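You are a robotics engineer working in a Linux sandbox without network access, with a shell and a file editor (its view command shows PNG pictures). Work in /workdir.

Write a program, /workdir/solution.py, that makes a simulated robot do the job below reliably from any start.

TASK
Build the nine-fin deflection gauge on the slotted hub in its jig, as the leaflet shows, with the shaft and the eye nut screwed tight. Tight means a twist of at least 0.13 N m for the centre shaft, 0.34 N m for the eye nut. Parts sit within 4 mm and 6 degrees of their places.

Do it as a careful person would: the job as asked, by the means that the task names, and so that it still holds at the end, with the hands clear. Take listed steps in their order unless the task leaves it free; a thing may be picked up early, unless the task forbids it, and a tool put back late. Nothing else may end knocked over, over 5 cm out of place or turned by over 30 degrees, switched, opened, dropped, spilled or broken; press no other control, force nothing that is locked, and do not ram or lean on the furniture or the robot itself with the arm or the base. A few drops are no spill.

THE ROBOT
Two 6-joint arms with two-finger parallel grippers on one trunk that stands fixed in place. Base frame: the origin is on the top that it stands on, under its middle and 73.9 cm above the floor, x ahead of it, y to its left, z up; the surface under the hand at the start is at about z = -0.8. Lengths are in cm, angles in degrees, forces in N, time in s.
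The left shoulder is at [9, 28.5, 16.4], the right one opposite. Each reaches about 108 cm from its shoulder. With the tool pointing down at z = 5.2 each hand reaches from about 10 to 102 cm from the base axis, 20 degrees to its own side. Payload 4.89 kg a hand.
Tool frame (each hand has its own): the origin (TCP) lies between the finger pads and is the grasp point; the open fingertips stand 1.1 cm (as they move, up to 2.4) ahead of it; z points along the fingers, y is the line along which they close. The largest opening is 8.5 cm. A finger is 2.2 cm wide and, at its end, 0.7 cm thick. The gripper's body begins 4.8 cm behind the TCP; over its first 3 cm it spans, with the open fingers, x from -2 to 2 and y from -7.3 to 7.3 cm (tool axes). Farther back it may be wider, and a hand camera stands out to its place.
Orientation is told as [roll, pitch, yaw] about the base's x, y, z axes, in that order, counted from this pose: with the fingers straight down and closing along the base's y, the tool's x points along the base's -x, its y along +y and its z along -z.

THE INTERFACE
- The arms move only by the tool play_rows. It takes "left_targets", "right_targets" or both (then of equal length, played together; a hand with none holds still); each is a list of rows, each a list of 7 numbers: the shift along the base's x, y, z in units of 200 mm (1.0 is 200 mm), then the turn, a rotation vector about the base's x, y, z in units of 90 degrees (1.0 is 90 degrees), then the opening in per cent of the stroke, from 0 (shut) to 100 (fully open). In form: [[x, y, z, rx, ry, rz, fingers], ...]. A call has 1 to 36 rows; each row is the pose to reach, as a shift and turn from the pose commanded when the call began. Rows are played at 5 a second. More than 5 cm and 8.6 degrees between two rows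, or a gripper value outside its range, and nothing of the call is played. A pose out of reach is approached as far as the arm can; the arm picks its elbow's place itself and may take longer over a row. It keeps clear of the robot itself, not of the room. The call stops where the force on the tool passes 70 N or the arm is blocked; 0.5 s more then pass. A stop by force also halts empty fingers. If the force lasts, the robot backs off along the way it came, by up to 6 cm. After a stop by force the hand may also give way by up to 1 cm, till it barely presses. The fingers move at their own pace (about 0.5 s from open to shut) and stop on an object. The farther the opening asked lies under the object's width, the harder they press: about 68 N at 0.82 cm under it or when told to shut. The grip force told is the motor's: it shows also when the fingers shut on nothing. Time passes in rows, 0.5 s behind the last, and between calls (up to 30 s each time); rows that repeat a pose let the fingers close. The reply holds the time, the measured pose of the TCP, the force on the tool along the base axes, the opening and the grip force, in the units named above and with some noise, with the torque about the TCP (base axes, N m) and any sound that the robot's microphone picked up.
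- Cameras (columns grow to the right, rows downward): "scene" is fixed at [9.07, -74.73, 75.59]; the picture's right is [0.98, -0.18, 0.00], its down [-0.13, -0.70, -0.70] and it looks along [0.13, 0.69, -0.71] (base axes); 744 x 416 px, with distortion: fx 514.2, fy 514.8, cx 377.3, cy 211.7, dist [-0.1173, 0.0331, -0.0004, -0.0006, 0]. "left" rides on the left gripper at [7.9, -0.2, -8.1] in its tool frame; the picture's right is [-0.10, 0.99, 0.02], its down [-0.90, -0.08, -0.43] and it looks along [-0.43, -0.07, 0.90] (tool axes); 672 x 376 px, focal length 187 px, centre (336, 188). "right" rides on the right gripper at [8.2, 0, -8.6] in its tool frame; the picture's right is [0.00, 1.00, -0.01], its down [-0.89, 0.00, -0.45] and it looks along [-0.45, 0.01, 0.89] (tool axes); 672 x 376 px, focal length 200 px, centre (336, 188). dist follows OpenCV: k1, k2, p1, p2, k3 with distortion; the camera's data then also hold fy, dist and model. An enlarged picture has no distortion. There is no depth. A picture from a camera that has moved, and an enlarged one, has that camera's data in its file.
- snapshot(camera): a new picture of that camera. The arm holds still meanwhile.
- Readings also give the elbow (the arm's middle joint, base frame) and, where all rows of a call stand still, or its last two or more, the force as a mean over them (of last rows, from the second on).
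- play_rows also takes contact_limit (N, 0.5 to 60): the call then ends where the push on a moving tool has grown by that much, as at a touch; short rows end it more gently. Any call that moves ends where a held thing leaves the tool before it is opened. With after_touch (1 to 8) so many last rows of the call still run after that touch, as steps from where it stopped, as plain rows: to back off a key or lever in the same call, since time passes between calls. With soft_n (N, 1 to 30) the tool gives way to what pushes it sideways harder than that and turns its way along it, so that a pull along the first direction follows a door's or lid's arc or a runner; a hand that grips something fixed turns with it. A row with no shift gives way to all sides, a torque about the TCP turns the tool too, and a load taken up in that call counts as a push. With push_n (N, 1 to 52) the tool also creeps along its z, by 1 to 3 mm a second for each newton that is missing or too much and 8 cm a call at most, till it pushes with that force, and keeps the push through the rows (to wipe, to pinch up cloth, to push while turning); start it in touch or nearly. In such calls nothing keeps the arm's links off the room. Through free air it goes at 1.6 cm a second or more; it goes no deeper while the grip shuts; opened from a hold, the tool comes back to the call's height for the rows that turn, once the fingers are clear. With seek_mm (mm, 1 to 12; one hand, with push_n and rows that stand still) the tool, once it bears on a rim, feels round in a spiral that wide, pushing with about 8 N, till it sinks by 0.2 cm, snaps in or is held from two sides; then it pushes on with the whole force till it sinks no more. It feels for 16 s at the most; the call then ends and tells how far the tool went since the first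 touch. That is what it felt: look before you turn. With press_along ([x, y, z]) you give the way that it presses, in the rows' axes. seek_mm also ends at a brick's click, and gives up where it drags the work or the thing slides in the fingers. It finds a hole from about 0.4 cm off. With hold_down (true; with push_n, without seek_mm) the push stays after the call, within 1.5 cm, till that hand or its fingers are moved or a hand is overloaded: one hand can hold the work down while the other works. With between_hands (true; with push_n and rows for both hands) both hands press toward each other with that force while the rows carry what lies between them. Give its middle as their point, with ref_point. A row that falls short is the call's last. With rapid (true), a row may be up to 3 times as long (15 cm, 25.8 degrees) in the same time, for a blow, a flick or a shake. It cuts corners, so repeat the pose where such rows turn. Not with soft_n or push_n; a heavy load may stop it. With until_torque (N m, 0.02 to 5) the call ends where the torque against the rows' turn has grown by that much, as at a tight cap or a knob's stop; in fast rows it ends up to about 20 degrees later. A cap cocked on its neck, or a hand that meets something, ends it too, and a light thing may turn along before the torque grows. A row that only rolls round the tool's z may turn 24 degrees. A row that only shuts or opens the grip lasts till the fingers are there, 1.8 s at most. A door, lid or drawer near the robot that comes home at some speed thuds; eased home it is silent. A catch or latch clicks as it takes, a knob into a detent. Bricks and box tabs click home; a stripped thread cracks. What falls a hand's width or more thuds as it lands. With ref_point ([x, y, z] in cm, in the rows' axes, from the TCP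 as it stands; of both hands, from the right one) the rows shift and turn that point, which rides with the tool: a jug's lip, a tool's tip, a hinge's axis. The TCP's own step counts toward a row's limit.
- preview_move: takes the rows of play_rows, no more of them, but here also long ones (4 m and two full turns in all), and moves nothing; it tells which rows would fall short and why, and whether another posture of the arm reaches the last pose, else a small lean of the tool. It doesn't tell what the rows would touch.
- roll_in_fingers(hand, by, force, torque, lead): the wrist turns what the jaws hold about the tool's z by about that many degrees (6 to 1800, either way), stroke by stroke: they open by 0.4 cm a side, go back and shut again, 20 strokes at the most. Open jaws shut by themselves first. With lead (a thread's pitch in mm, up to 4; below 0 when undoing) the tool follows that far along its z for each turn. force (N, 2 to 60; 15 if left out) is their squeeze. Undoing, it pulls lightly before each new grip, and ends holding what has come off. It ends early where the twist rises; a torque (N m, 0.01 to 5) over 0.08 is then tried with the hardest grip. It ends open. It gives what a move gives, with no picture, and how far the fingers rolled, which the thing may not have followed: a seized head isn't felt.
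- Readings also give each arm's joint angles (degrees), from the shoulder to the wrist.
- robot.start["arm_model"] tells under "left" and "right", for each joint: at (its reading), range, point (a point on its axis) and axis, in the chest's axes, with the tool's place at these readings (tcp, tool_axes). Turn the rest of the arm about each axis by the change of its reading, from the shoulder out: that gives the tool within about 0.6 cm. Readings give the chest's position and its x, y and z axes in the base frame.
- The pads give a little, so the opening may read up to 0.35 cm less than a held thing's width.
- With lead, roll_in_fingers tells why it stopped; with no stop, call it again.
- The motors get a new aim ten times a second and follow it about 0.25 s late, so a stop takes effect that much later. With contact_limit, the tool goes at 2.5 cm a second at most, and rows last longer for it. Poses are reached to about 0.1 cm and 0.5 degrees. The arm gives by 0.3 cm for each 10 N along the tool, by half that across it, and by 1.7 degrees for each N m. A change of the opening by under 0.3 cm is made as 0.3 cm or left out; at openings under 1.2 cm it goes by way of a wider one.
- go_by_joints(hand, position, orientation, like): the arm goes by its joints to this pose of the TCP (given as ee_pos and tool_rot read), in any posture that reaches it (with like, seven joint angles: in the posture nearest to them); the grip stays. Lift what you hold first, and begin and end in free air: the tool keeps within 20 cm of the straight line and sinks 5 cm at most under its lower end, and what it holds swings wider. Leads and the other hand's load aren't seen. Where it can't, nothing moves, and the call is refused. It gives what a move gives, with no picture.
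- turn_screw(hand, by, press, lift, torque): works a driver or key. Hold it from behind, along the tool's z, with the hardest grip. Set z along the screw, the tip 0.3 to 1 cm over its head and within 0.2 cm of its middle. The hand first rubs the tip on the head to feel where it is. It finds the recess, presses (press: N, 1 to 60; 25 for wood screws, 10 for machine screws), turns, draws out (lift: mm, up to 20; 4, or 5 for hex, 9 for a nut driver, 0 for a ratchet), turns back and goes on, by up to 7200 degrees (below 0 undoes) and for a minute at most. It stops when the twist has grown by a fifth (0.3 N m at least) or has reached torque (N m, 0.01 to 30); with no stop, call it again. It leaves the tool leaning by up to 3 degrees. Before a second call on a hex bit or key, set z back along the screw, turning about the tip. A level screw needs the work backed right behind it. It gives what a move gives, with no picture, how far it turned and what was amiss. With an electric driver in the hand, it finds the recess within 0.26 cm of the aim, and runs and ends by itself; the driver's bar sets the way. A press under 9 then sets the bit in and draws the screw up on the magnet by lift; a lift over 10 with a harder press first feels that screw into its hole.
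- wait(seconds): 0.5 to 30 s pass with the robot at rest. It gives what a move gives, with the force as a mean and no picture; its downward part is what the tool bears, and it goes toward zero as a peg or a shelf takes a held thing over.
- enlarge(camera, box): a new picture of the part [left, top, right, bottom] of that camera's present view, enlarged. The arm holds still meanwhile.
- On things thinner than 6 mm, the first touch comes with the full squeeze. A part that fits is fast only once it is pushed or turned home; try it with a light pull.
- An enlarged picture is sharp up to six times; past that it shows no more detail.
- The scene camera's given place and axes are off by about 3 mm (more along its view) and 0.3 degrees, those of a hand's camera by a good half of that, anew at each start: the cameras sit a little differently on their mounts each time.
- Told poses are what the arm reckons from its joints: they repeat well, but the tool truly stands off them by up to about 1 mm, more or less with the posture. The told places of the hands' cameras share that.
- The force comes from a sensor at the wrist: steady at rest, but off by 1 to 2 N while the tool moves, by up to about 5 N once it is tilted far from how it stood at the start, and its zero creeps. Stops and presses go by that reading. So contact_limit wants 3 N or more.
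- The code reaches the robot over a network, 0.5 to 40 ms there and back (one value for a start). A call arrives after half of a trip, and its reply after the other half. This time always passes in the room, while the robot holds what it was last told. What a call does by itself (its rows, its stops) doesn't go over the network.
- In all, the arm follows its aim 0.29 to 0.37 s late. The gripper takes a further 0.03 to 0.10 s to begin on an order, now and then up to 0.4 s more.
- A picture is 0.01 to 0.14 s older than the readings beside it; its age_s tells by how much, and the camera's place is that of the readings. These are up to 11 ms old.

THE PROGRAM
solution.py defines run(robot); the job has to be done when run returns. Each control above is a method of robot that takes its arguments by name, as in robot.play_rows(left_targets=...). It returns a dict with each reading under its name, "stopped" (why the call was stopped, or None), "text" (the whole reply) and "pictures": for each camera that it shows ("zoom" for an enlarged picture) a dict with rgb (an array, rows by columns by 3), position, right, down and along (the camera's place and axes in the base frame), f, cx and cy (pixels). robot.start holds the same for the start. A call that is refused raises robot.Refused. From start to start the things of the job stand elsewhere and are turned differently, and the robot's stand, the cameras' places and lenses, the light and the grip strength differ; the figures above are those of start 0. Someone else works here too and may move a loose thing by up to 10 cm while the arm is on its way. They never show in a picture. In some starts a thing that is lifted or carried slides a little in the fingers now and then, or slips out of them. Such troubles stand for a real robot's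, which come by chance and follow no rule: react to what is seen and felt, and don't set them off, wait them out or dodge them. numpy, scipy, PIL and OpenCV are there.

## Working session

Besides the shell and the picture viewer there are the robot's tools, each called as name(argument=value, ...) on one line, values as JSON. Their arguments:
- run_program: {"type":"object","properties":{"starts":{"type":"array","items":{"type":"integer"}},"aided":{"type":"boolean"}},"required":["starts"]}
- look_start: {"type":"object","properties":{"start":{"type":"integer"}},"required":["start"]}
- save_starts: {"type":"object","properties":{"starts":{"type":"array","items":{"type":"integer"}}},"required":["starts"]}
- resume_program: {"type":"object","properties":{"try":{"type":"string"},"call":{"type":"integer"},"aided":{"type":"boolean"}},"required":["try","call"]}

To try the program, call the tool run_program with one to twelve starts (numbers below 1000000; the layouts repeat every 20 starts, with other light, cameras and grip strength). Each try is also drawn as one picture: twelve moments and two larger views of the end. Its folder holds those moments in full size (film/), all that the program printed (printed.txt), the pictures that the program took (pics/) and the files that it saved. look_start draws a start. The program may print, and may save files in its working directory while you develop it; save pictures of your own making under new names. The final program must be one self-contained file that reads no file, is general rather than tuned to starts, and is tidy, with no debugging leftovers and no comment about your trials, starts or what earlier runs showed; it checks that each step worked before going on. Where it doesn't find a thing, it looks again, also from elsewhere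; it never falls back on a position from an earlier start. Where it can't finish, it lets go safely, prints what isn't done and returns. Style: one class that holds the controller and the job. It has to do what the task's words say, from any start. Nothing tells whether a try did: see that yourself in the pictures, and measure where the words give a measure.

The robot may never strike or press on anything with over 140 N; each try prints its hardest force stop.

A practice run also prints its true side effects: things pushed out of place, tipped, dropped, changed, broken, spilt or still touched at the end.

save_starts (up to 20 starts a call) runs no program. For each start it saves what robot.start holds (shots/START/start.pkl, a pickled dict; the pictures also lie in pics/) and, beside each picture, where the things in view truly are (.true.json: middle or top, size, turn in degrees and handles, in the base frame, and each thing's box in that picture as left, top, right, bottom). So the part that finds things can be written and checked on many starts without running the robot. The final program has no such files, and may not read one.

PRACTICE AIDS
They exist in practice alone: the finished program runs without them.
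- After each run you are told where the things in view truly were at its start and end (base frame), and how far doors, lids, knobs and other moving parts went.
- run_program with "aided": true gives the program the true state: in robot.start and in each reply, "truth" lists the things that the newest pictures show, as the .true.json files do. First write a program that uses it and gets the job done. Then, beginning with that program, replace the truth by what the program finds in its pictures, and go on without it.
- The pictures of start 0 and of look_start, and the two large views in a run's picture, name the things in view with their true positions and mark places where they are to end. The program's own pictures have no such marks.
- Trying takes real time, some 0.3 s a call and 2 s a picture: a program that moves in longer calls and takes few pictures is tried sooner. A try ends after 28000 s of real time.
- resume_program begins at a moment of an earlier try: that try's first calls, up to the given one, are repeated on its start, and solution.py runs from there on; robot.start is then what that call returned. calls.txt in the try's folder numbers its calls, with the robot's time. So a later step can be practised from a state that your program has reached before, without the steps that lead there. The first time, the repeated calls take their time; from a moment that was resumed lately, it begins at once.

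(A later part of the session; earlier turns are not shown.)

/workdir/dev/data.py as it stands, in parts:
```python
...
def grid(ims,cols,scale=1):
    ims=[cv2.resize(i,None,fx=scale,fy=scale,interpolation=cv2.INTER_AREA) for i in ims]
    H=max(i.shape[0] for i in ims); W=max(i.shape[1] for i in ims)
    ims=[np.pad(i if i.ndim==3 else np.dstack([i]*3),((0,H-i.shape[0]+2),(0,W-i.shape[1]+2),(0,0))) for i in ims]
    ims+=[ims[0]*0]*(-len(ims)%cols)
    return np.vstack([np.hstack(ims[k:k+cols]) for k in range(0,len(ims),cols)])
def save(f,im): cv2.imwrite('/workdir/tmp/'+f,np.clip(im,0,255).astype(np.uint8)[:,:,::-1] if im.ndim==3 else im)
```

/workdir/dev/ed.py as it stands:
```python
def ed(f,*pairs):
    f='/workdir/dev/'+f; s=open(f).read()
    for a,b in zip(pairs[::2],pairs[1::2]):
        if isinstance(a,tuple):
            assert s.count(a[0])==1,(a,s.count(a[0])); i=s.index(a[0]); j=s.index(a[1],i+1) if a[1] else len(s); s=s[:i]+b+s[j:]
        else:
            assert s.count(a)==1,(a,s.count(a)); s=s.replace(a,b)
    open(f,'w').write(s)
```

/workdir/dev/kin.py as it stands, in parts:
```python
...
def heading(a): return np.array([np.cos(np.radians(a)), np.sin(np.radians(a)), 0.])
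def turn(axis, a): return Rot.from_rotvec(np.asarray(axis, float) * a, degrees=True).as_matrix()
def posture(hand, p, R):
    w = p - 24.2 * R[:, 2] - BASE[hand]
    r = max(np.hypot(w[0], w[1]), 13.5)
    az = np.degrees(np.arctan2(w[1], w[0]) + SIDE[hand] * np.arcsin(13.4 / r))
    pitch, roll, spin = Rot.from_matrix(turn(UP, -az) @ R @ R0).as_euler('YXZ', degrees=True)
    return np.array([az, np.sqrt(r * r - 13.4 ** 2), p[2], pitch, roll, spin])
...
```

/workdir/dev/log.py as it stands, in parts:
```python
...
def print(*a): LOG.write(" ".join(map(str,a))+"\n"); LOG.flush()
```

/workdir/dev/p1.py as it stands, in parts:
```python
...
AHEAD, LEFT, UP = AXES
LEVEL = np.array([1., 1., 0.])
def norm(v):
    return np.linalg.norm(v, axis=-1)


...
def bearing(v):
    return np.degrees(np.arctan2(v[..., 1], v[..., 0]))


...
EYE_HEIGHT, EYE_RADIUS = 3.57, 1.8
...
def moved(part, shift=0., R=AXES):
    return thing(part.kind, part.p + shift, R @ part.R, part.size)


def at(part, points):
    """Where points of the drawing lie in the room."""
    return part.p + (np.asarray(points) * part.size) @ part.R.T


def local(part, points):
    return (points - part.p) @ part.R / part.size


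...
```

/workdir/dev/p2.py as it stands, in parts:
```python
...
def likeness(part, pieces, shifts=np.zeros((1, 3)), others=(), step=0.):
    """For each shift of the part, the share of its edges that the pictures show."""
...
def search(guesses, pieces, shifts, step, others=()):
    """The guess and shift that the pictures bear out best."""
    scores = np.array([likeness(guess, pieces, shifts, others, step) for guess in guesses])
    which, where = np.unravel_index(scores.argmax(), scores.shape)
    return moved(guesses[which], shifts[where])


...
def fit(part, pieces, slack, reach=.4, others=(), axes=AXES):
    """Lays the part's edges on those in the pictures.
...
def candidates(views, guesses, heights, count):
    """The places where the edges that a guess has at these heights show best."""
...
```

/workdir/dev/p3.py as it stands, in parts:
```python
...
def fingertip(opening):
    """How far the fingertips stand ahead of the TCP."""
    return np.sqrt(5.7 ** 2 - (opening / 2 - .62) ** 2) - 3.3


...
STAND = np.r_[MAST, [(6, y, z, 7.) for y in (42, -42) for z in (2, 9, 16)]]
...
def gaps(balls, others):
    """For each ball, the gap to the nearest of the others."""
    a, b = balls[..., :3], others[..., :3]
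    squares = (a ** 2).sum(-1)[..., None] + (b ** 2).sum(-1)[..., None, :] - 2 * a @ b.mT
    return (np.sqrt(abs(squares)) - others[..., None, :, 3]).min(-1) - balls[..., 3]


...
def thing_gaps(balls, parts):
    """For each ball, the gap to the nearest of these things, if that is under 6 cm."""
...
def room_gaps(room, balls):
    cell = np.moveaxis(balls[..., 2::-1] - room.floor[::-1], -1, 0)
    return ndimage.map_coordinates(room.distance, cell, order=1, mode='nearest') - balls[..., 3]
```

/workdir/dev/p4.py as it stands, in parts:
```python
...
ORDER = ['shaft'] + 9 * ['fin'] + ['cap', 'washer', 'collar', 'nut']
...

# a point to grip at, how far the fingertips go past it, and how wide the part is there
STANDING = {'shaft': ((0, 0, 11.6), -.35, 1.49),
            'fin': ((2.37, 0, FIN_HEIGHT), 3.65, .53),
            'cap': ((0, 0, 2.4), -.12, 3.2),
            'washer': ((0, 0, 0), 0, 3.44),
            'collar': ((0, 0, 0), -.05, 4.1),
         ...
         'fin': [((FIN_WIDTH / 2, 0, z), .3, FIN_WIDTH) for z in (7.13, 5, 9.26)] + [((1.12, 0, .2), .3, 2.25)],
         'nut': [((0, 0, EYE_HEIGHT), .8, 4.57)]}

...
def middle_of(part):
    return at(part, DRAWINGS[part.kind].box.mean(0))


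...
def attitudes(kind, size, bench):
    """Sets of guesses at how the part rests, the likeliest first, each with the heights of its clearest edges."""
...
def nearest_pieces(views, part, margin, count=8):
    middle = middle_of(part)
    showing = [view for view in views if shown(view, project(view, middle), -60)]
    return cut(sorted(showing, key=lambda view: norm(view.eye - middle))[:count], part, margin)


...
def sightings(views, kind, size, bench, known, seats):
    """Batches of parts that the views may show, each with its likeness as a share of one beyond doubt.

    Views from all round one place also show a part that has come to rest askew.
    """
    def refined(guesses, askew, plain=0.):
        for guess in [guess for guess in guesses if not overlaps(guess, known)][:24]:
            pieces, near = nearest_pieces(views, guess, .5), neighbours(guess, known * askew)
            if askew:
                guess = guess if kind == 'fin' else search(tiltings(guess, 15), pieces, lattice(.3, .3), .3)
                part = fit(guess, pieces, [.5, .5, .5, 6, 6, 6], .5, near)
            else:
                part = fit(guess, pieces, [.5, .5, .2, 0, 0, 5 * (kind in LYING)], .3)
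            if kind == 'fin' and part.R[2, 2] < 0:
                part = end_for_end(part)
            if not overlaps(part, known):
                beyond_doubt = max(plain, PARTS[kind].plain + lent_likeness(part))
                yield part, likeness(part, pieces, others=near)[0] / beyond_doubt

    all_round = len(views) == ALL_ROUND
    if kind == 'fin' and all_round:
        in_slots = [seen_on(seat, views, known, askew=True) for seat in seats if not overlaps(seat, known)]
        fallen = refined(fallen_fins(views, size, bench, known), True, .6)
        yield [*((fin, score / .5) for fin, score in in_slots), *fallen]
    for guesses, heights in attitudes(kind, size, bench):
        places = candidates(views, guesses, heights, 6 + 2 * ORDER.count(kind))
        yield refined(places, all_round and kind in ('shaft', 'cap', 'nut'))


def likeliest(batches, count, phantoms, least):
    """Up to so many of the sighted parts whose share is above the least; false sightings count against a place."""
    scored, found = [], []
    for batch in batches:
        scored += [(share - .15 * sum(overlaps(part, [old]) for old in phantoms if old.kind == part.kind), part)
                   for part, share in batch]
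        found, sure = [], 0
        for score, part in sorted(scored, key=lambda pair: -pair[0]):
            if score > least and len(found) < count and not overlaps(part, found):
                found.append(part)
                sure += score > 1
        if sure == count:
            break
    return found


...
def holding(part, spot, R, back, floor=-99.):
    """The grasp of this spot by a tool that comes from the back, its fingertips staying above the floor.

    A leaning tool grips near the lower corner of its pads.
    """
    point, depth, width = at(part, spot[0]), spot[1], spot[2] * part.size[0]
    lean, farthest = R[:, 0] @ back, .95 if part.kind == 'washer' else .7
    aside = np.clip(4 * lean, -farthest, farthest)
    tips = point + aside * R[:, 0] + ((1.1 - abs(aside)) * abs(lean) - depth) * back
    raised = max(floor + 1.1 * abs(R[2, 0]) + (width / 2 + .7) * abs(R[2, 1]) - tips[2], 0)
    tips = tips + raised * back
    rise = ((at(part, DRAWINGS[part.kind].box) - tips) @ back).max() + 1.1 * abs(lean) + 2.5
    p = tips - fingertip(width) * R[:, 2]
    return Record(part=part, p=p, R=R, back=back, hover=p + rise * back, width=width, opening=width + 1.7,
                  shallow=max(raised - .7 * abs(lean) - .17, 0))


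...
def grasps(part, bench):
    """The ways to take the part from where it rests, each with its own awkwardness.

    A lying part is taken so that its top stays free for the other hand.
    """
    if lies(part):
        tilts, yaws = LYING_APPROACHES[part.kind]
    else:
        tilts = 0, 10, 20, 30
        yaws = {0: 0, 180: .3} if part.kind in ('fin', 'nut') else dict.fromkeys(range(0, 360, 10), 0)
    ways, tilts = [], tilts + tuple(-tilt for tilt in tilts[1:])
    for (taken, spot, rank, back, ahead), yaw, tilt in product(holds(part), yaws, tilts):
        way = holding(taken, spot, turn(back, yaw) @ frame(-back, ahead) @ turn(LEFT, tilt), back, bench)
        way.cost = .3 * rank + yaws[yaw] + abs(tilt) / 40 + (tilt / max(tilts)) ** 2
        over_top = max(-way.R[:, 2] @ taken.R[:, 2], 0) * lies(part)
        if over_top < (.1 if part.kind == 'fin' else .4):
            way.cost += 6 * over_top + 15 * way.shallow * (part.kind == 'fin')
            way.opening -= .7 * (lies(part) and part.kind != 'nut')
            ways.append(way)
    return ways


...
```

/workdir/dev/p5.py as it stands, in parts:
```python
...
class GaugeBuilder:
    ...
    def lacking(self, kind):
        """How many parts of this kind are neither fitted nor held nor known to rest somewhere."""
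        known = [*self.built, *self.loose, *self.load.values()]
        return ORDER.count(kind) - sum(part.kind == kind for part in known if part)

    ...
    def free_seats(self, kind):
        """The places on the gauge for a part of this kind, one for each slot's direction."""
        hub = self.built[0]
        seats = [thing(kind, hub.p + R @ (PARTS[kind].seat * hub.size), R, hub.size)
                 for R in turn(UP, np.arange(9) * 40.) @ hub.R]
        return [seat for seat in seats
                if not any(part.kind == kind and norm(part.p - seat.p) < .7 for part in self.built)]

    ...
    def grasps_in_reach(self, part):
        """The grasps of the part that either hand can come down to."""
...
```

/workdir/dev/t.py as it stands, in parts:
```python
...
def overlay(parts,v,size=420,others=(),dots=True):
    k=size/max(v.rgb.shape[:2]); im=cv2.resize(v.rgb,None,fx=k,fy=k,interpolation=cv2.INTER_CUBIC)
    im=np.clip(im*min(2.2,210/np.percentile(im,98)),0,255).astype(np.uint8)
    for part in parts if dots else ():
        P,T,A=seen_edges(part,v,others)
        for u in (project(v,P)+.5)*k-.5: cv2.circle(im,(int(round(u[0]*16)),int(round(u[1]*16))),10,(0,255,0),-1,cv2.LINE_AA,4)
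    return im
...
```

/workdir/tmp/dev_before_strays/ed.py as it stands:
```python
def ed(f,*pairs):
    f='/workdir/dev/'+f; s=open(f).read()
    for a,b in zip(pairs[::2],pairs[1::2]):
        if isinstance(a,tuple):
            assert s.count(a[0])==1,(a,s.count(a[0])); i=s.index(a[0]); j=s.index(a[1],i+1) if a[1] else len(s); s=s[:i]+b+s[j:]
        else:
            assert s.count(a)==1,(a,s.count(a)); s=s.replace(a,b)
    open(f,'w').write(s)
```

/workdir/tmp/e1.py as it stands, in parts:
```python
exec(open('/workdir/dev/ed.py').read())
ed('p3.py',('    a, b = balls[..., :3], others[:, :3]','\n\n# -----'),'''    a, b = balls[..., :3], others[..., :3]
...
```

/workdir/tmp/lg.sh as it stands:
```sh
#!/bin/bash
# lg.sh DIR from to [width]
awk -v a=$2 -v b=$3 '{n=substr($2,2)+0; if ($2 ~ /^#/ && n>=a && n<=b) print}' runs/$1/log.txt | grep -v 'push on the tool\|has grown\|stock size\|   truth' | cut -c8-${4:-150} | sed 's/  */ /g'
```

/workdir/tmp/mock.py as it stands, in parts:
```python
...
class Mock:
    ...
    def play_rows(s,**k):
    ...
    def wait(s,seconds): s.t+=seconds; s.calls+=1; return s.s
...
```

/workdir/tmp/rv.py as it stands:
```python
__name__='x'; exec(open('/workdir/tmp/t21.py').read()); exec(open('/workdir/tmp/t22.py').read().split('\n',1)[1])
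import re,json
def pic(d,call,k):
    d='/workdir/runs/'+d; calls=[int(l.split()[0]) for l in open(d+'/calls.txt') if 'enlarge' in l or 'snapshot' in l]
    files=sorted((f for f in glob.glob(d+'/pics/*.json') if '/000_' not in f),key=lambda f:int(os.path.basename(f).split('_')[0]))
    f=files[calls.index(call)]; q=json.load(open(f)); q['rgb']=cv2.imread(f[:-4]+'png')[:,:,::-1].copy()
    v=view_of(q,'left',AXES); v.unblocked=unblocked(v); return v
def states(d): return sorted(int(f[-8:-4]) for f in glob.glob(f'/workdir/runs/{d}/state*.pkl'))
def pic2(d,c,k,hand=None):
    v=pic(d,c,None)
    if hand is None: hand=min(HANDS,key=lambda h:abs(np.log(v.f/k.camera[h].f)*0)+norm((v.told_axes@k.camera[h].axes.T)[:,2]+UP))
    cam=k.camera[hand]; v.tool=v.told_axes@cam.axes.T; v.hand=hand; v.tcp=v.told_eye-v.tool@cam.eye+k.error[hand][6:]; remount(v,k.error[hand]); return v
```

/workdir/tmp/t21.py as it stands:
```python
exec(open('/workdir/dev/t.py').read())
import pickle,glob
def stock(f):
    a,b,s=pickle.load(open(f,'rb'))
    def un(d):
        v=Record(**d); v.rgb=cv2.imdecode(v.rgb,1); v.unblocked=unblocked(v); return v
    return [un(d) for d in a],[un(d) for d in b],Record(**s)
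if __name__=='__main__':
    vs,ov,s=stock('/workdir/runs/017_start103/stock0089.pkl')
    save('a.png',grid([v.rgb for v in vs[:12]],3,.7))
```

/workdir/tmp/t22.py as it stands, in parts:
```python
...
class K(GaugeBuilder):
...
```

```bash
cd /workdir; tmp/lg.sh 044_start448 95 190 150 | grep -v slowly | head -70
```

```text
#97 detect cap 1 -> 1 best left 0.37
#97 1.75 cap at [48.45 21.13 1.17] tilt 0.0 yaw 0
#97 detect collar 1 -> 1 best left 0.68
#97 1.42 collar at [ 42.27 -23.19 -0.35] tilt 0.0 yaw 0
#97 detect shaft 1 -> 1 best left 0.37
#97 1.50 shaft at [21.29 20.63 8.63] tilt 0.0 yaw -0
#97 detect fin 9 -> 9 best left 0.63
#97 1.57 fin at [ 27.12 -18.7 7.01] tilt 0.0 yaw -158
#97 1.55 fin at [ 24.17 -11.53 7.05] tilt 0.0 yaw -158
#97 1.55 fin at [22.69 -7.96 7.08] tilt 0.0 yaw -158
#97 1.47 fin at [ 25.65 -15.12 7.06] tilt 0.0 yaw -158
#97 1.25 fin at [ 50.56 -21.02 6.95] tilt 0.0 yaw 19
#97 1.12 fin at [ 49.3 -17.35 6.98] tilt 0.0 yaw 19
#97 0.89 fin at [38.37 -9.06 -0.41] tilt 90.0 yaw -76
#97 0.74 fin at [54.82 -0.59 -0.42] tilt 90.0 yaw -75
#97 0.73 fin at [ 42.77 -26.09 -0.44] tilt 90.0 yaw -76
#97 detect nut 1 -> 1 best left 0.63
#97 0.94 nut at [43.53 3.22 -0.01] tilt 101.5 yaw -47
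#97 detect washer 1 -> 1 best left 0.72
#97 1.42 washer at [34.81 -1.16 -0.52] tilt 0.0 yaw 0
#97 fixtures [('jig', [32.6, 9.3, -0.7], -166), ('board', [21.7, 30.6, -0.7], 86)]
#97 MOUNT shaft 1 cpu 72
#97 plan left cost 0.04 [-24. 23. 14. 0. 0. 4.] cam -0.9
#99 measure 0.60 shaft at [21.27 20.62 8.73] tilt 0.0 yaw -0
#99 plan left cost 0.04 [-24. 23. 15. 0. 0. 4.] cam -0.9
#101 measure 0.63 shaft at [21.27 20.62 8.71] tilt 0.0 yaw -0
#104 shut 1.36 of 1.35 [0.0, -0.1, 0.4] 95.7
#107 realign 0.82 hub at [32.58 9.3 5.6 ] tilt 0.0 yaw -6
#107 moved [-0. 0.02 0. ] q [-32. 40. 26. -0. 0. 7.] held shaft at [32.58 9.25 20.55] tilt 0.1 yaw -6
#112 lower short 0.06 push [-0.8 0.3 -1.6]
#117 sits 0.54 shaft at [32.58 9.36 14.8 ] tilt 0.1 yaw -66
#117 sits True [ 0.01 0.05 -0.18]
#120 > roll_in_fingers ['fingers rolled: 1020.0', 'strokes: 7']
#121 > roll_in_fingers ['fingers rolled: 110.0', 'strokes: 3', 'stopped: the twist at the wrist rose to the torque asked for']
#125 sits 0.54 shaft at [32.57 9.28 14.36] tilt 0.4 yaw -66
#125 sits True [-0.01 -0.02 -0.04]
#125 MOUNT fin 2 cpu 74
#125 plan right cost 1.68 [ 31. 45. 1. 0. 0. -107.] cam -1.0
#130 measure 0.52 fin at [38.61 -9.44 -0.42] tilt 89.2 yaw -76
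#130 fin: it isn't where it seemed to be
#131 MOUNT fin 2 cpu 75
#141 detect fin 1 -> 1 best left 0.87
#141 1.01 fin at [45.52 -6.38 7.08] tilt 0.2 yaw 20
#141 plan left cost 2.31 [-18. 50. 2. -11. -17. -56.] cam -0.9
#147 measure 0.42 fin at [54.8 -0.59 -0.51] tilt 90.0 yaw -75
#147 fin: it isn't where it seemed to be
#148 MOUNT fin 2 cpu 93
#160 detect fin 1 -> 1 best left 0.59
#160 1.03 fin at [ 46.76 -10.02 6.96] tilt 0.1 yaw 19
#160 plan right cost 0.90 [ 1. 37. 1. 0. 0. 104.] cam 1.0
#166 measure 0.38 fin at [ 43.11 -26.61 -0.48] tilt 87.3 yaw -75
#166 fin: it isn't where it seemed to be
#167 MOUNT fin 2 cpu 109
#177 detect fin 1 -> 1 best left 0.78
#177 1.35 fin at [ 48.07 -13.67 7.06] tilt 0.0 yaw 19
#177 plan right cost 0.05 [ 43. 36. 13. 0. 0. -21.] cam 1.0
#180 measure 0.67 fin at [22.68 -7.95 7. ] tilt 0.0 yaw -158
#180 plan right cost 0.05 [ 43. 36. 13. 0. 0. -21.] cam 1.0
#182 measure 0.72 fin at [22.68 -7.95 7.03] tilt 0.0 yaw -158
#185 shut 0.47 of 0.48 [-0.4, -0.1, 0.5] 92.6
#188 realign 0.86 hub at [32.59 9.25 5.6 ] tilt 0.0 yaw -7
#188 moved [-0. -0.07 0. ] q [45. 55. 23. 0. 0. 89.] held fin at [35.59 6.2 17.28] tilt 0.1 yaw -46
```

```bash
cd /workdir
cat > tmp/e6.py <<'E'
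exec(open('/workdir/dev/ed.py').read())
ed('p4.py',"""         'nut': [((0, 0, EYE_HEIGHT), .8, 4.57)]}""","""         'nut': [((0, 0, EYE_HEIGHT), .8, 4.57), ((0, 0, .4), .2, 2.74)]}""",
"""    A lying part is taken so that its top stays free for the other hand.
""","""    A lying part is taken so that its top stays free for the other hand, and square to any but its first spot.
""",
"""        if over_top < (.1 if part.kind == 'fin' else .4):
""","""        if over_top < (.1 if part.kind == 'fin' else .4) and not (rank and yaw % 180):
""")
E
python tmp/e6.py
cat > tmp/t63.py <<'E'
__name__='x'; exec(open('/workdir/tmp/rv.py').read())
import time
k=K('044_start442',412); nut=[p for p in k.loose if p.kind=='nut'][0]; k.tried_grasps=[]
print(k.size,k.bench)
for w in sorted(k.grasps_in_reach(nut),key=lambda w:w.cost)[:8]:
    tips=w.p+fingertip(w.width)*w.R[:,2]
    print(w.hand,'%.2f crowd %.2f width %.2f'%(w.cost,w.crowding,w.width),posture(w.hand,w.p,w.R).round(),'tips',tips[2]-k.bench,local(nut,tips))
E
export OMP_NUM_THREADS=1; python tmp/t63.py; ls -la runs/044_start448/stock*
```

```text
[0.96  0.96  0.995] -0.7562437909301947
right 0.47 crowd 0.00 width 2.63 [  17.   32.    3.   -0.    0. -125.] tips 1.3248751245750885 [ 0.017 -0.202  0.444]
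left 0.69 crowd 0.00 width 2.63 [-55.  66.   3.   0.   0. -53.] tips 1.3248751245750885 [ 0.017 -0.202  0.444]
right 0.75 crowd 0.00 width 2.63 [  11.   29.    3.   -5.    9. -119.] tips 1.5158881200083725 [ 0.014 -0.166 -0.268]
right 0.80 crowd 0.00 width 2.63 [  22.   36.    3.    6.   -8. -130.] tips 1.5158881200073893 [-0.013  0.148  1.072]
left 0.97 crowd 0.00 width 2.63 [-52.  63.   3.  -6.  -8. -55.] tips 1.5158881200073893 [-0.013  0.148  1.072]
left 1.03 crowd 0.00 width 2.63 [-57.  69.   3.   6.   8. -50.] tips 1.5158881200083725 [ 0.014 -0.166 -0.268]
right 1.25 crowd 0.00 width 2.63 [  27.   40.    3.   14.  -14. -137.] tips 1.7010972822317059 [-0.028  0.329  1.005]
left 1.36 crowd 0.00 width 2.63 [-48.  60.   3. -11. -17. -57.] tips 1.7010972822317059 [-0.028  0.329  1.005]
-rw-r--r-- 1 agent agent 18228181 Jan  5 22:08 runs/044_start448/stock0097.pkl
-rw-r--r-- 1 agent agent  1950222 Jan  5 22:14 runs/044_start448/stock0141.pkl
-rw-r--r-- 1 agent agent  2355963 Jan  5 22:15 runs/044_start448/stock0160.pkl
-rw-r--r-- 1 agent agent  1870517 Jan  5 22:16 runs/044_start448/stock0177.pkl
```

```bash
cd /workdir; cat > tmp/e7.py <<'E'
exec(open('/workdir/dev/ed.py').read())
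ed('p4.py',"((0, 0, .4), .2, 2.74)]}","((0, 0, .4), .3, 2.74, .2)]}",
"""# a point to grip at, how far the fingertips go past it, and how wide the part is there
""","""# a point to grip at, how far the fingertips go past it, how wide the part is there and,
# where it isn't the usual, how far from their middle leaning pads may take it
""",
"'washer': ((0, 0, 0), 0, 3.44),","'washer': ((0, 0, 0), 0, 3.44, .95),",
"""    lean, farthest = R[:, 0] @ back, .95 if part.kind == 'washer' else .7
""","""    lean, farthest = R[:, 0] @ back, spot[3] if spot[3:] else .7
""")
E
python tmp/e7.py
cat > tmp/t64.py <<'E'
__name__='x'; exec(open('/workdir/tmp/rv.py').read())
import time,collections
rng=np.random.default_rng(1); res=[]
for d in sorted(glob.glob('/workdir/runs/040_start43*')+glob.glob('/workdir/runs/044_start44*')):
    d=os.path.basename(d); L=open(f'/workdir/runs/{d}/log.txt').read(); a=int(re.search(r'#(\d+) MOUNT nut',L)[1]); k=K(d,a); k.tried_grasps=[]
    board=[f for f in k.fixtures if f.kind=='board']; nut=[p for p in k.loose if p.kind=='nut']
    if not board or not nut: print(d,'no board/nut'); continue
    post=min((at(board[0],(s*9.2,0,0)) for s in (1,-1)),key=lambda p:norm(p-nut[0].p)); G=attitudes('nut',k.size,k.bench)[0][0]; s=''
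    n=0
    while n<25:
        g=G[rng.integers(len(G))]; g=moved(g,(post+rng.uniform(4.5,9)*heading(rng.uniform(0,360))-middle_of(g))*LEVEL)
        balls=np.r_[np.c_[at(g,[(1.8*c,0,EYE_HEIGHT+1.8*sn) for c,sn,_ in heading(np.arange(16)*22.5)]),np.full(16,.48*k.size[0])],np.c_[at(g,[(x,0,z) for x in(-1.37,0,1.37) for z in (0,1.4)])-.4*UP,np.zeros(6)]]
        gap=min(thing_gaps(balls,k.fixtures+k.built).min(),gaps(balls,STAND).min(),room_gaps(k.room,balls).min())
        if gap<0 or gap>.4: continue
        n+=1; k.loose=[g]; W=list(k.grasps_in_reach(g)); eye=[w for w in W if w.width>3.5]
        b=min(W,key=lambda w:w.cost) if W else None; e=min(eye,key=lambda w:w.cost) if eye else None
        res.append((e.crowding if e else 9,b.crowding if b else 9,b and b.width<3.5))
        if res[-1][1]>1.2: s+=' %.1f@%s'%(res[-1][1],middle_of(g)[:2].round())
    print(d,'post',post[:2].round(),'true nut',local(board[0],middle_of(nut[0]))[:2].round(1),s)
r=np.array(res,float); print('eye only bad',(r[:,0]>1.2).mean(),'with base bad',(r[:,1]>1.2).mean(),'base chosen',np.nanmean(r[:,2]))
E
export OMP_NUM_THREADS=1; time python tmp/t64.py
```

```text
040_start430 post [ 27. -27.] true nut [20.9 -4.2] 
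040_start431 post [ 38. -34.] true nut [-20.    1.2] 
040_start432 post [  6. -27.] true nut [-10.3   6.2]  9.0@[ 10. -34.] 9.0@[  9. -33.] 9.0@[ 10. -32.] 9.0@[  2. -31.] 9.0@[  8. -32.] 9.0@[ 12. -29.] 9.0@[ -0. -28.] 9.0@[  9. -33.] 9.0@[  2. -33.] 9.0@[  2. -33.] 9.0@[  2. -31.] 9.0@[  9. -32.] 9.0@[  4. -32.] 9.0@[ 10. -34.] 1.3@[  3. -21.]
040_start433 post [ 14. -32.] true nut [ -5.4 -14.4]  9.0@[  7. -32.] 9.0@[ 15. -39.] 9.0@[ 18. -35.] 9.0@[  8. -33.] 2.5@[ 16. -38.] 9.0@[ 15. -38.] 9.0@[  8. -28.]
040_start434 post [ 19. -21.] true nut [-13.3  -4.3]  1.3@[ 13. -20.] 9.0@[ 14. -24.] 1.3@[ 22. -25.] 9.0@[ 17. -25.]
040_start435 post [ 19. -22.] true nut [26.9 -4. ]  1.3@[ 13. -25.]
040_start436 post [ 43. -18.] true nut [ 7.6 30.9]  2.3@[ 43. -11.]
040_start437 post [ 30. -39.] true nut [-13.9  -6.1]  1.9@[ 36. -40.]
040_start438 post [ 42. -15.] true nut [ 13. -12.]  3.6@[ 41. -10.] 1.6@[41. -9.]
040_start439 post [ 33. -21.] true nut [ 21.  -17.9] 
044_start440 post [25. 33.] true nut [-46.  -14.7]  1.4@[23. 39.] 1.3@[25. 25.] 1.4@[30. 31.] 1.4@[20. 30.] 1.9@[29. 28.] 1.4@[24. 39.] 1.9@[30. 30.] 1.3@[19. 34.] 1.8@[34. 35.]
044_start441 no board/nut
044_start442 post [ 26. -26.] true nut [-5.7 -6.2] 
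044_start443 post [ 35. -20.] true nut [18.3  0.5] 
044_start444 post [ 27. -24.] true nut [ 15.9 -13.4] 
044_start445 post [49.  0.] true nut [-13.6  43.7] 
044_start446 post [ 28. -21.] true nut [-14.9   3.1]  1.6@[ 33. -25.]
044_start447 post [ 35. -33.] true nut [-15.2   4.9]  1.9@[ 29. -33.]
044_start448 post [21. 22.] true nut [-28.6 -26.1]  1.4@[27. 24.] 3.3@[26. 18.] 1.4@[26. 22.]
044_start449 post [  7. -12.] true nut [  2.2 -36.1]  9.0@[ 8. -5.] 9.0@[ 4. -7.] 9.0@[ 2. -8.] 1.3@[ 2. -8.] 3.7@[  2. -10.] 1.3@[ 6. -7.] 9.0@[ 5. -8.] 1.9@[ 7. -5.] 2.6@[  4. -18.] 1.3@[  3. -16.] 9.0@[ 7. -6.]
eye only bad 0.27578947368421053 with base bad 0.11789473684210526 base chosen 0.35714285714285715
real	1m14.015s
user	1m12.241s
sys	0m1.629s
```

```bash
cd /workdir; cat > tmp/t65.py <<'E'
__name__='x'; exec(open('/workdir/tmp/rv.py').read())
vs,ov,s=stock('/workdir/runs/044_start448/stock0097.pkl')
print(s.size,s.bench,len(vs))
guesses,heights=attitudes('fin',s.size,s.bench)[0]
for g in candidates(vs,guesses,heights,24):
    pc=nearest_pieces(vs,g,.5); p=fit(g,pc,[.5,.5,.2,0,0,5],.3)
    print(middle_of(g)[:2].round(1),round(bearing(g.R[:,0])),'->',middle_of(p)[:2].round(1),round(bearing(p.R[:,0])),'%.2f'%(likeness(p,pc)[0]/.4))
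E
export OMP_NUM_THREADS=1; python tmp/t65.py; grep -h -m1 "stock size" runs/044_start448/log.txt; grep -h "stock size" runs/044_start448/log.txt | sed -n 2p
```

```text
[0.903 0.903 0.984] -0.6578349237956589 32
[22.6 -8. ] -158 -> [22.7 -8. ] -158 1.55
[ 27.  -18.8] -158 -> [ 27.1 -18.7] -158 1.57
[ 24.1 -11.5] -158 -> [ 24.2 -11.5] -158 1.55
[ 25.6 -15.1] -158 -> [ 25.7 -15.1] -158 1.47
[ 39.1 -45. ] -90 -> [ 39.  -44.9] -89 0.15
[ 39.2 -43.6] -90 -> [ 39.1 -43.6] -88 0.20
[ 50.4 -21. ] 22 -> [ 50.6 -21. ] 19 1.25
[7.7 9.7] 98 -> [7.8 9.7] 97 0.38
[  4.9 -21.4] -83 -> [  4.9 -21.2] -83 0.43
[ 39.3 -42.3] 82 -> [ 39.3 -42.4] 80 0.06
[ 49.1 -17.2] 22 -> [ 49.3 -17.4] 19 1.12
[ 67.7 -13.4] -8 -> [ 67.6 -13.5] -6 -0.08
[25. -7.] 22 -> [25. -7.] 23 0.40
[ 26.5 -10.6] 22 -> [ 26.5 -10.6] 23 0.50
[ 21.8 -49.3] -83 -> [ 21.9 -49.5] -81 0.22
[8.  8.7] -68 -> [8.  8.7] -71 0.46
[ 70.  -12.4] 0 -> [ 70.  -12.4] 0 0.07
[55.2 57. ] 53 -> [55.2 56.8] 51 0.09
[ 70.8 -16.2] -8 -> [ 70.6 -16.1] -7 0.09
[ 70.6 -13.9] 0 -> [ 70.7 -13.8] 0 0.09
[  4.5 -19.5] 105 -> [  4.5 -19.6] 106 0.37
[ 28.  -14.1] 22 -> [ 28.1 -14.1] 23 0.49
[ 47.9 -21.9] -165 -> [ 48.1 -21.9] -160 0.59
[ 68.5 -15.5] -15 -> [ 68.4 -15.4] -12 0.02
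 107.0 #97 stock size [0.9  0.9  0.98] bench -0.66 hub at [32.58  9.28  5.6 ] tilt 0.0 yaw -6 arm [ 0.01 -0.   -0.02]
 309.3 #141 stock size [0.9  0.9  0.98] bench -0.66 hub at [32.58  9.3   5.6 ] tilt 0.0 yaw -6 arm [ 0.01 -0.   -0.02]
```

```bash
cd /workdir; cat > tmp/t66.py <<'E'
__name__='x'; exec(open('/workdir/tmp/rv.py').read())
vs,ov,s=stock('/workdir/runs/044_start448/stock0097.pkl')
guesses,heights=attitudes('fin',s.size,s.bench)[0]
g=moved(guesses[0],R=turn(UP,19.)); ims=[]
C=candidates(vs,guesses,heights,300)
for m in ((45.5,-6.4),(46.8,-10),(48,-13.7),(49.3,-17.4),(50.5,-21)):
    f=moved(g,(np.r_[m,0]-middle_of(g))*LEVEL); pc=nearest_pieces(vs,f,.5); p=fit(f,pc,[.5,.5,.2,0,0,5],.3)
    print(m,'%.2f'%(likeness(p,pc)[0]/.4),len(pc),[i for i,c in enumerate(C) if norm(c.p-f.p)<.6 and c.R[:,0]@f.R[:,0]>.9])
    if m==(46.8,-10): ims=[overlay([p],v,420,dots=False) for v in nearest_pieces(vs,f,5)[:6]]
save('a.png',grid(ims,3,1))
E
export OMP_NUM_THREADS=1; python tmp/t66.py
```

```text
(45.5, -6.4) 1.42 7 [25]
(46.8, -10) 1.17 6 [26]
(48, -13.7) 1.16 8 [30]
(49.3, -17.4) 1.12 8 [10]
(50.5, -21) 1.25 8 [6]
```

View /workdir/tmp/a.png

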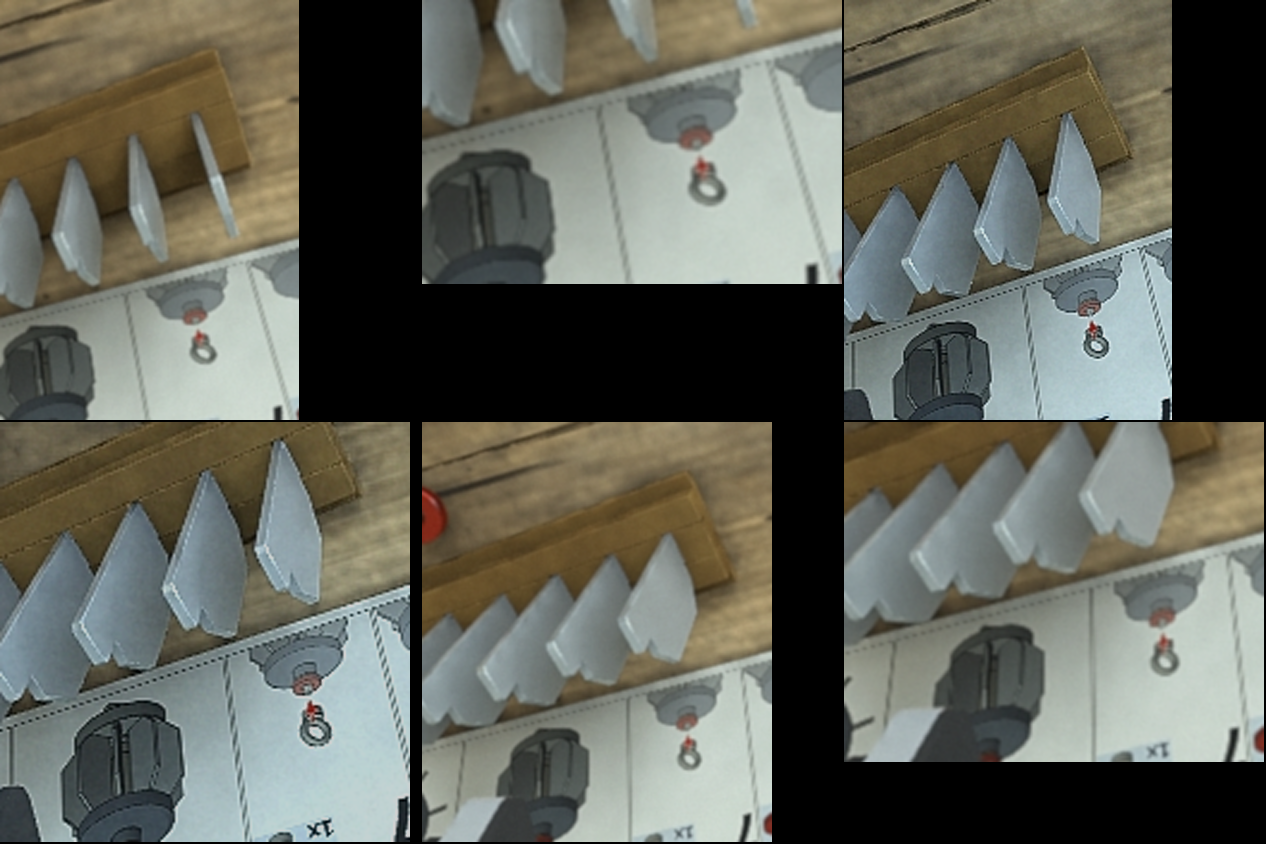

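```bash
cd /workdir; cat > tmp/e8.py <<'E'
exec(open('/workdir/dev/ed.py').read())
ed('p4.py',("    for guesses, heights in attitudes(kind, size, bench):","\n\ndef likeliest"),"""    batch = 6 + 2 * ORDER.count(kind)
    for rank, (guesses, heights) in enumerate(attitudes(kind, size, bench)):
        places = candidates(views, guesses, heights, batch if rank or all_round else 4 * batch)
        for first in range(0, len(places), batch):
            yield refined(places[first:first + batch], all_round and kind in ('shaft', 'cap', 'nut'))
""")
E
python tmp/e8.py
cat > tmp/t67.py <<'E'
__name__='x'; exec(open('/workdir/tmp/rv.py').read())
import sys,time
F=[sorted(glob.glob(d+'/stock*.pkl'))[0] for r in ('028','032','040','044') for d in sorted(glob.glob(f'/workdir/runs/{r}_*')) if glob.glob(d+'/stock*.pkl')]
for f in F[int(sys.argv[1])::2]:
    vs,ov,s=stock(f); d=f.split('/')[-2]; k=K(d,states(d)[0]); old=k.loose; vars(k).update(vars(s)); out=''; t=time.time()
    for kind in ('cap','collar','shaft','fin','nut','washer'):
        S=[]
        def spy(B):
            for b in B: b=list(b); S.extend(b); yield b
        r=likeliest(spy(sightings(vs,kind,k.size,k.bench,k.built+k.loose,k.free_seats(kind))),k.lacking(kind),[],.6); k.loose+=r
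        idx=[[i for i,(q,_) in enumerate(S) if q is p][0] for p in r]
        out+=' %s %d/%.2f/#%d%s'%(kind,len(r),min([S[i][1] for i in idx]+[9]),max(idx+[0]),'*'*sum(not any(o.kind==kind and norm(middle_of(o)-middle_of(p))<1 for o in old) for p in r))
    print(d,out,'%.0fs'%(time.time()-t),flush=True)
E
export OMP_NUM_THREADS=1; (timeout 570 python tmp/t67.py 0 > tmp/o0.txt 2>&1 & timeout 570 python tmp/t67.py 1 > tmp/o1.txt 2>&1; wait); sort tmp/o0.txt tmp/o1.txt
```

```text
028_start170  cap 1/1.53/#0 collar 1/1.37/#0 shaft 1/1.27/#0 fin 9/1.46/#10 nut 1/1.34/#0 washer 1/0.81/#0 19s
028_start400  cap 1/1.55/#0 collar 1/1.51/#0 shaft 1/1.31/#0 fin 9/1.50/#8 nut 1/1.25/#0 washer 1/1.49/#0 18s
028_start401  cap 1/1.77/#0 collar 1/1.55/#0 shaft 1/1.30/#0 fin 9/1.31/#8 nut 1/1.20/#0 washer 1/1.46/#0 17s
028_start402  cap 1/1.60/#0 collar 1/1.40/#0 shaft 1/1.43/#0 fin 9/1.42/#8 nut 1/1.45/#0 washer 1/1.53/#0 18s
028_start403  cap 1/1.70/#0 collar 1/1.47/#0 shaft 1/1.54/#0 fin 9/1.11/#9 nut 1/1.18/#0 washer 1/1.24/#0 17s
028_start404  cap 1/1.77/#0 collar 1/1.57/#0 shaft 1/1.52/#0 fin 9/1.25/#11 nut 1/1.25/#0 washer 1/1.43/#0 16s
028_start405  cap 1/1.71/#0 collar 1/1.25/#2 shaft 1/1.45/#0 fin 9/1.17/#12 nut 1/1.31/#0 washer 1/1.25/#0 17s
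028_start406  cap 1/1.80/#0 collar 1/1.53/#0 shaft 1/1.52/#0 fin 9/1.31/#10 nut 1/1.25/#24 washer 1/1.38/#0 22s
028_start407  cap 1/1.48/#0 collar 1/1.46/#0 shaft 1/1.52/#0 fin 9/1.50/#8 nut 1/1.29/#0 washer 1/1.59/#0 17s
028_start408  cap 1/1.76/#0 collar 1/1.46/#0 shaft 1/1.50/#0 fin 9/1.18/#9 nut 1/1.22/#0 washer 1/1.48/#0 17s
028_start409  cap 1/1.42/#0 collar 1/1.49/#0 shaft 1/1.30/#0 fin 9/1.42/#8 nut 1/1.28/#0 washer 1/1.23/#0 18s
032_start420  cap 1/1.44/#0 collar 1/1.46/#0 shaft 1/1.35/#0 fin 9/1.28/#8 nut 1/1.20/#0 washer 1/1.41/#0 18s
032_start421  cap 1/1.68/#0 collar 1/1.51/#0 shaft 1/1.46/#0 fin 9/1.44/#8 nut 1/1.21/#0 washer 1/1.33/#0 19s
032_start422  cap 1/1.52/#0 collar 1/1.44/#0 shaft 1/1.49/#1 fin 9/1.33/#8 nut 1/1.34/#0 washer 1/1.54/#0 18s
032_start423  cap 1/1.64/#0 collar 1/1.48/#0 shaft 1/1.46/#0 fin 9/1.17/#8 nut 1/1.23/#0 washer 1/1.51/#0 18s
032_start424  cap 1/1.71/#0 collar 1/1.53/#0 shaft 1/1.31/#0 fin 9/1.21/#9 nut 1/1.07/#0 washer 1/1.45/#0 17s
032_start425  cap 1/1.55/#0 collar 1/1.22/#2 shaft 1/1.24/#0 fin 9/1.35/#8 nut 1/1.24/#0 washer 1/1.41/#0 18s
032_start426  cap 1/1.50/#0 collar 1/1.51/#0 shaft 1/1.12/#0 fin 9/1.25/#8 nut 1/1.21/#27 washer 1/1.40/#0 21s
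032_start427  cap 1/1.72/#0 collar 1/1.42/#0 shaft 1/1.38/#0 fin 9/1.56/#11 nut 1/1.35/#0 washer 1/1.51/#0 17s
032_start428  cap 1/1.75/#0 collar 1/1.46/#0 shaft 1/1.52/#0 fin 9/1.24/#12 nut 1/0.89/#0 washer 1/1.53/#0 38s
032_start429  cap 1/1.62/#0 collar 1/1.48/#0 shaft 1/1.55/#0 fin 9/1.56/#8 nut 1/1.35/#0 washer 1/1.49/#0 17s
040_start105  cap 1/1.68/#0 collar 1/1.28/#1 shaft 1/1.43/#0 fin 9/1.29/#12 nut 1/1.38/#0 washer 1/1.55/#0 18s
040_start430  cap 1/1.50/#0 collar 1/1.39/#0 shaft 1/1.44/#0 fin 9/1.43/#11 nut 1/1.29/#0 washer 1/1.43/#0 17s
040_start431  cap 1/1.84/#0 collar 1/1.59/#0 shaft 1/1.53/#0 fin 9/1.47/#38* nut 1/1.05/#0 washer 1/1.42/#0 18s
040_start432  cap 1/1.59/#0 collar 1/1.54/#0 shaft 1/1.31/#0 fin 9/1.20/#8 nut 1/1.10/#0 washer 1/1.34/#0 17s
040_start433  cap 1/1.45/#0 collar 1/1.55/#0 shaft 1/1.31/#0 fin 9/1.50/#8 nut 1/1.17/#0 washer 1/1.35/#0 17s
040_start434  cap 1/1.58/#0 collar 1/1.44/#0 shaft 1/1.36/#0 fin 9/1.09/#12 nut 1/1.17/#29 washer 1/1.11/#0 23s
040_start435  cap 1/1.54/#0 collar 1/1.50/#0 shaft 1/1.10/#0 fin 9/1.12/#22 nut 1/1.22/#0 washer 1/1.34/#0 17s
040_start436  cap 1/1.57/#0 collar 1/1.16/#0 shaft 1/1.17/#0 fin 9/1.31/#8 nut 1/1.30/#0 washer 1/1.33/#0 17s
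040_start437  cap 1/1.60/#0 collar 1/1.50/#0 shaft 1/1.33/#0 fin 9/1.46/#8 nut 1/1.31/#0 washer 1/1.43/#0 17s
040_start438  cap 1/1.74/#0 collar 1/1.40/#0 shaft 1/1.40/#0 fin 9/1.44/#9 nut 1/1.37/#0 washer 1/1.59/#0 17s
040_start439  cap 1/1.71/#0 collar 1/1.37/#0 shaft 1/1.33/#0 fin 9/1.27/#15 nut 1/1.12/#0 washer 1/1.27/#0 18s
044_start432  cap 1/1.56/#0 collar 1/1.53/#0 shaft 1/1.25/#0 fin 9/1.22/#10 nut 1/1.11/#0 washer 1/1.34/#0 17s
044_start440  cap 1/1.49/#0 collar 1/1.48/#0 shaft 1/1.39/#0 fin 9/1.48/#8 nut 1/1.27/#0 washer 1/1.48/#0 17s
044_start441  cap 1/1.57/#0 collar 1/1.50/#0 shaft 1/1.08/#0 fin 9/1.27/#8 nut 1/1.32/#0 washer 1/1.35/#0 18s
044_start442  cap 1/1.69/#0 collar 1/1.49/#0 shaft 1/1.55/#0 fin 9/1.45/#8 nut 1/1.42/#0 washer 1/1.53/#0 18s
044_start443  cap 1/1.58/#0 collar 1/1.43/#0 shaft 1/1.37/#0 fin 9/1.10/#9 nut 1/1.24/#0 washer 1/1.42/#0 18s
044_start444  cap 1/1.60/#0 collar 1/1.57/#0 shaft 1/1.46/#0 fin 9/1.39/#8 nut 1/1.18/#0 washer 1/1.38/#0 18s
044_start445  cap 1/1.67/#0 collar 1/1.19/#2 shaft 1/1.31/#0 fin 9/1.22/#24 nut 1/1.30/#0 washer 1/1.31/#0 21s
044_start446  cap 1/1.67/#0 collar 1/1.50/#0 shaft 1/1.43/#0 fin 9/1.38/#8 nut 1/1.26/#24 washer 1/0.95/#0 26s
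044_start447  cap 1/1.64/#0 collar 1/1.51/#0 shaft 1/1.51/#0 fin 9/1.69/#8 nut 1/1.34/#0 washer 1/1.52/#0 18s
044_start448  cap 1/1.75/#0 collar 1/1.42/#0 shaft 1/1.50/#0 fin 9/1.12/#30*** nut 1/0.94/#0 washer 1/1.42/#0 40s
044_start449  cap 1/1.50/#0 collar 1/1.47/#0 shaft 1/1.43/#0 fin 9/1.50/#8 nut 1/1.35/#0 washer 1/1.28/#0 18s
```

```bash
cd /workdir; sed -n 352,363p runs/044_start442/calls.txt | tr '\n' ';'; cat > solution.py <<'E'
import numpy as np
def run(robot):
    if robot.start['t'] < 1: return
    r = robot.wait(seconds=.5); p0 = np.array(r['right_ee_pos']); print('rest', r['right_contact_force'], r['right_grip_width'])
    def row(dz, w, **o):
        nonlocal r
        d = (p0 + (0, 0, dz) - r['right_ee_pos']) / 20
        r = robot.play_rows(right_targets=[[*map(float, d), 0, 0, 0, 100 * w / 8.5]], **o)
        return '%.2f %s %s' % (r['right_grip_width'], r['right_contact_force'], str(r['stopped'])[30:90])
    for dz in (0, 0, .03, -.03):
        for stages in ((0,), (3.3, 0), (3.6, 3.2, 0)):
            print(dz, stages, [row(dz, w) for w in stages])
            row(dz, 5.0)
E
```

```text
352 798.2 s play_rows;353 798.2 s enlarge;354 799.4 s play_rows;355 800.5 s play_rows;356 801.5 s wait;357 803.5 s play_rows;358 804.5 s wait;359 805.4 s play_rows;360 806.2 s play_rows;361 806.9 s play_rows;362 808.4 s play_rows;363 813.4 s play_rows;
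```

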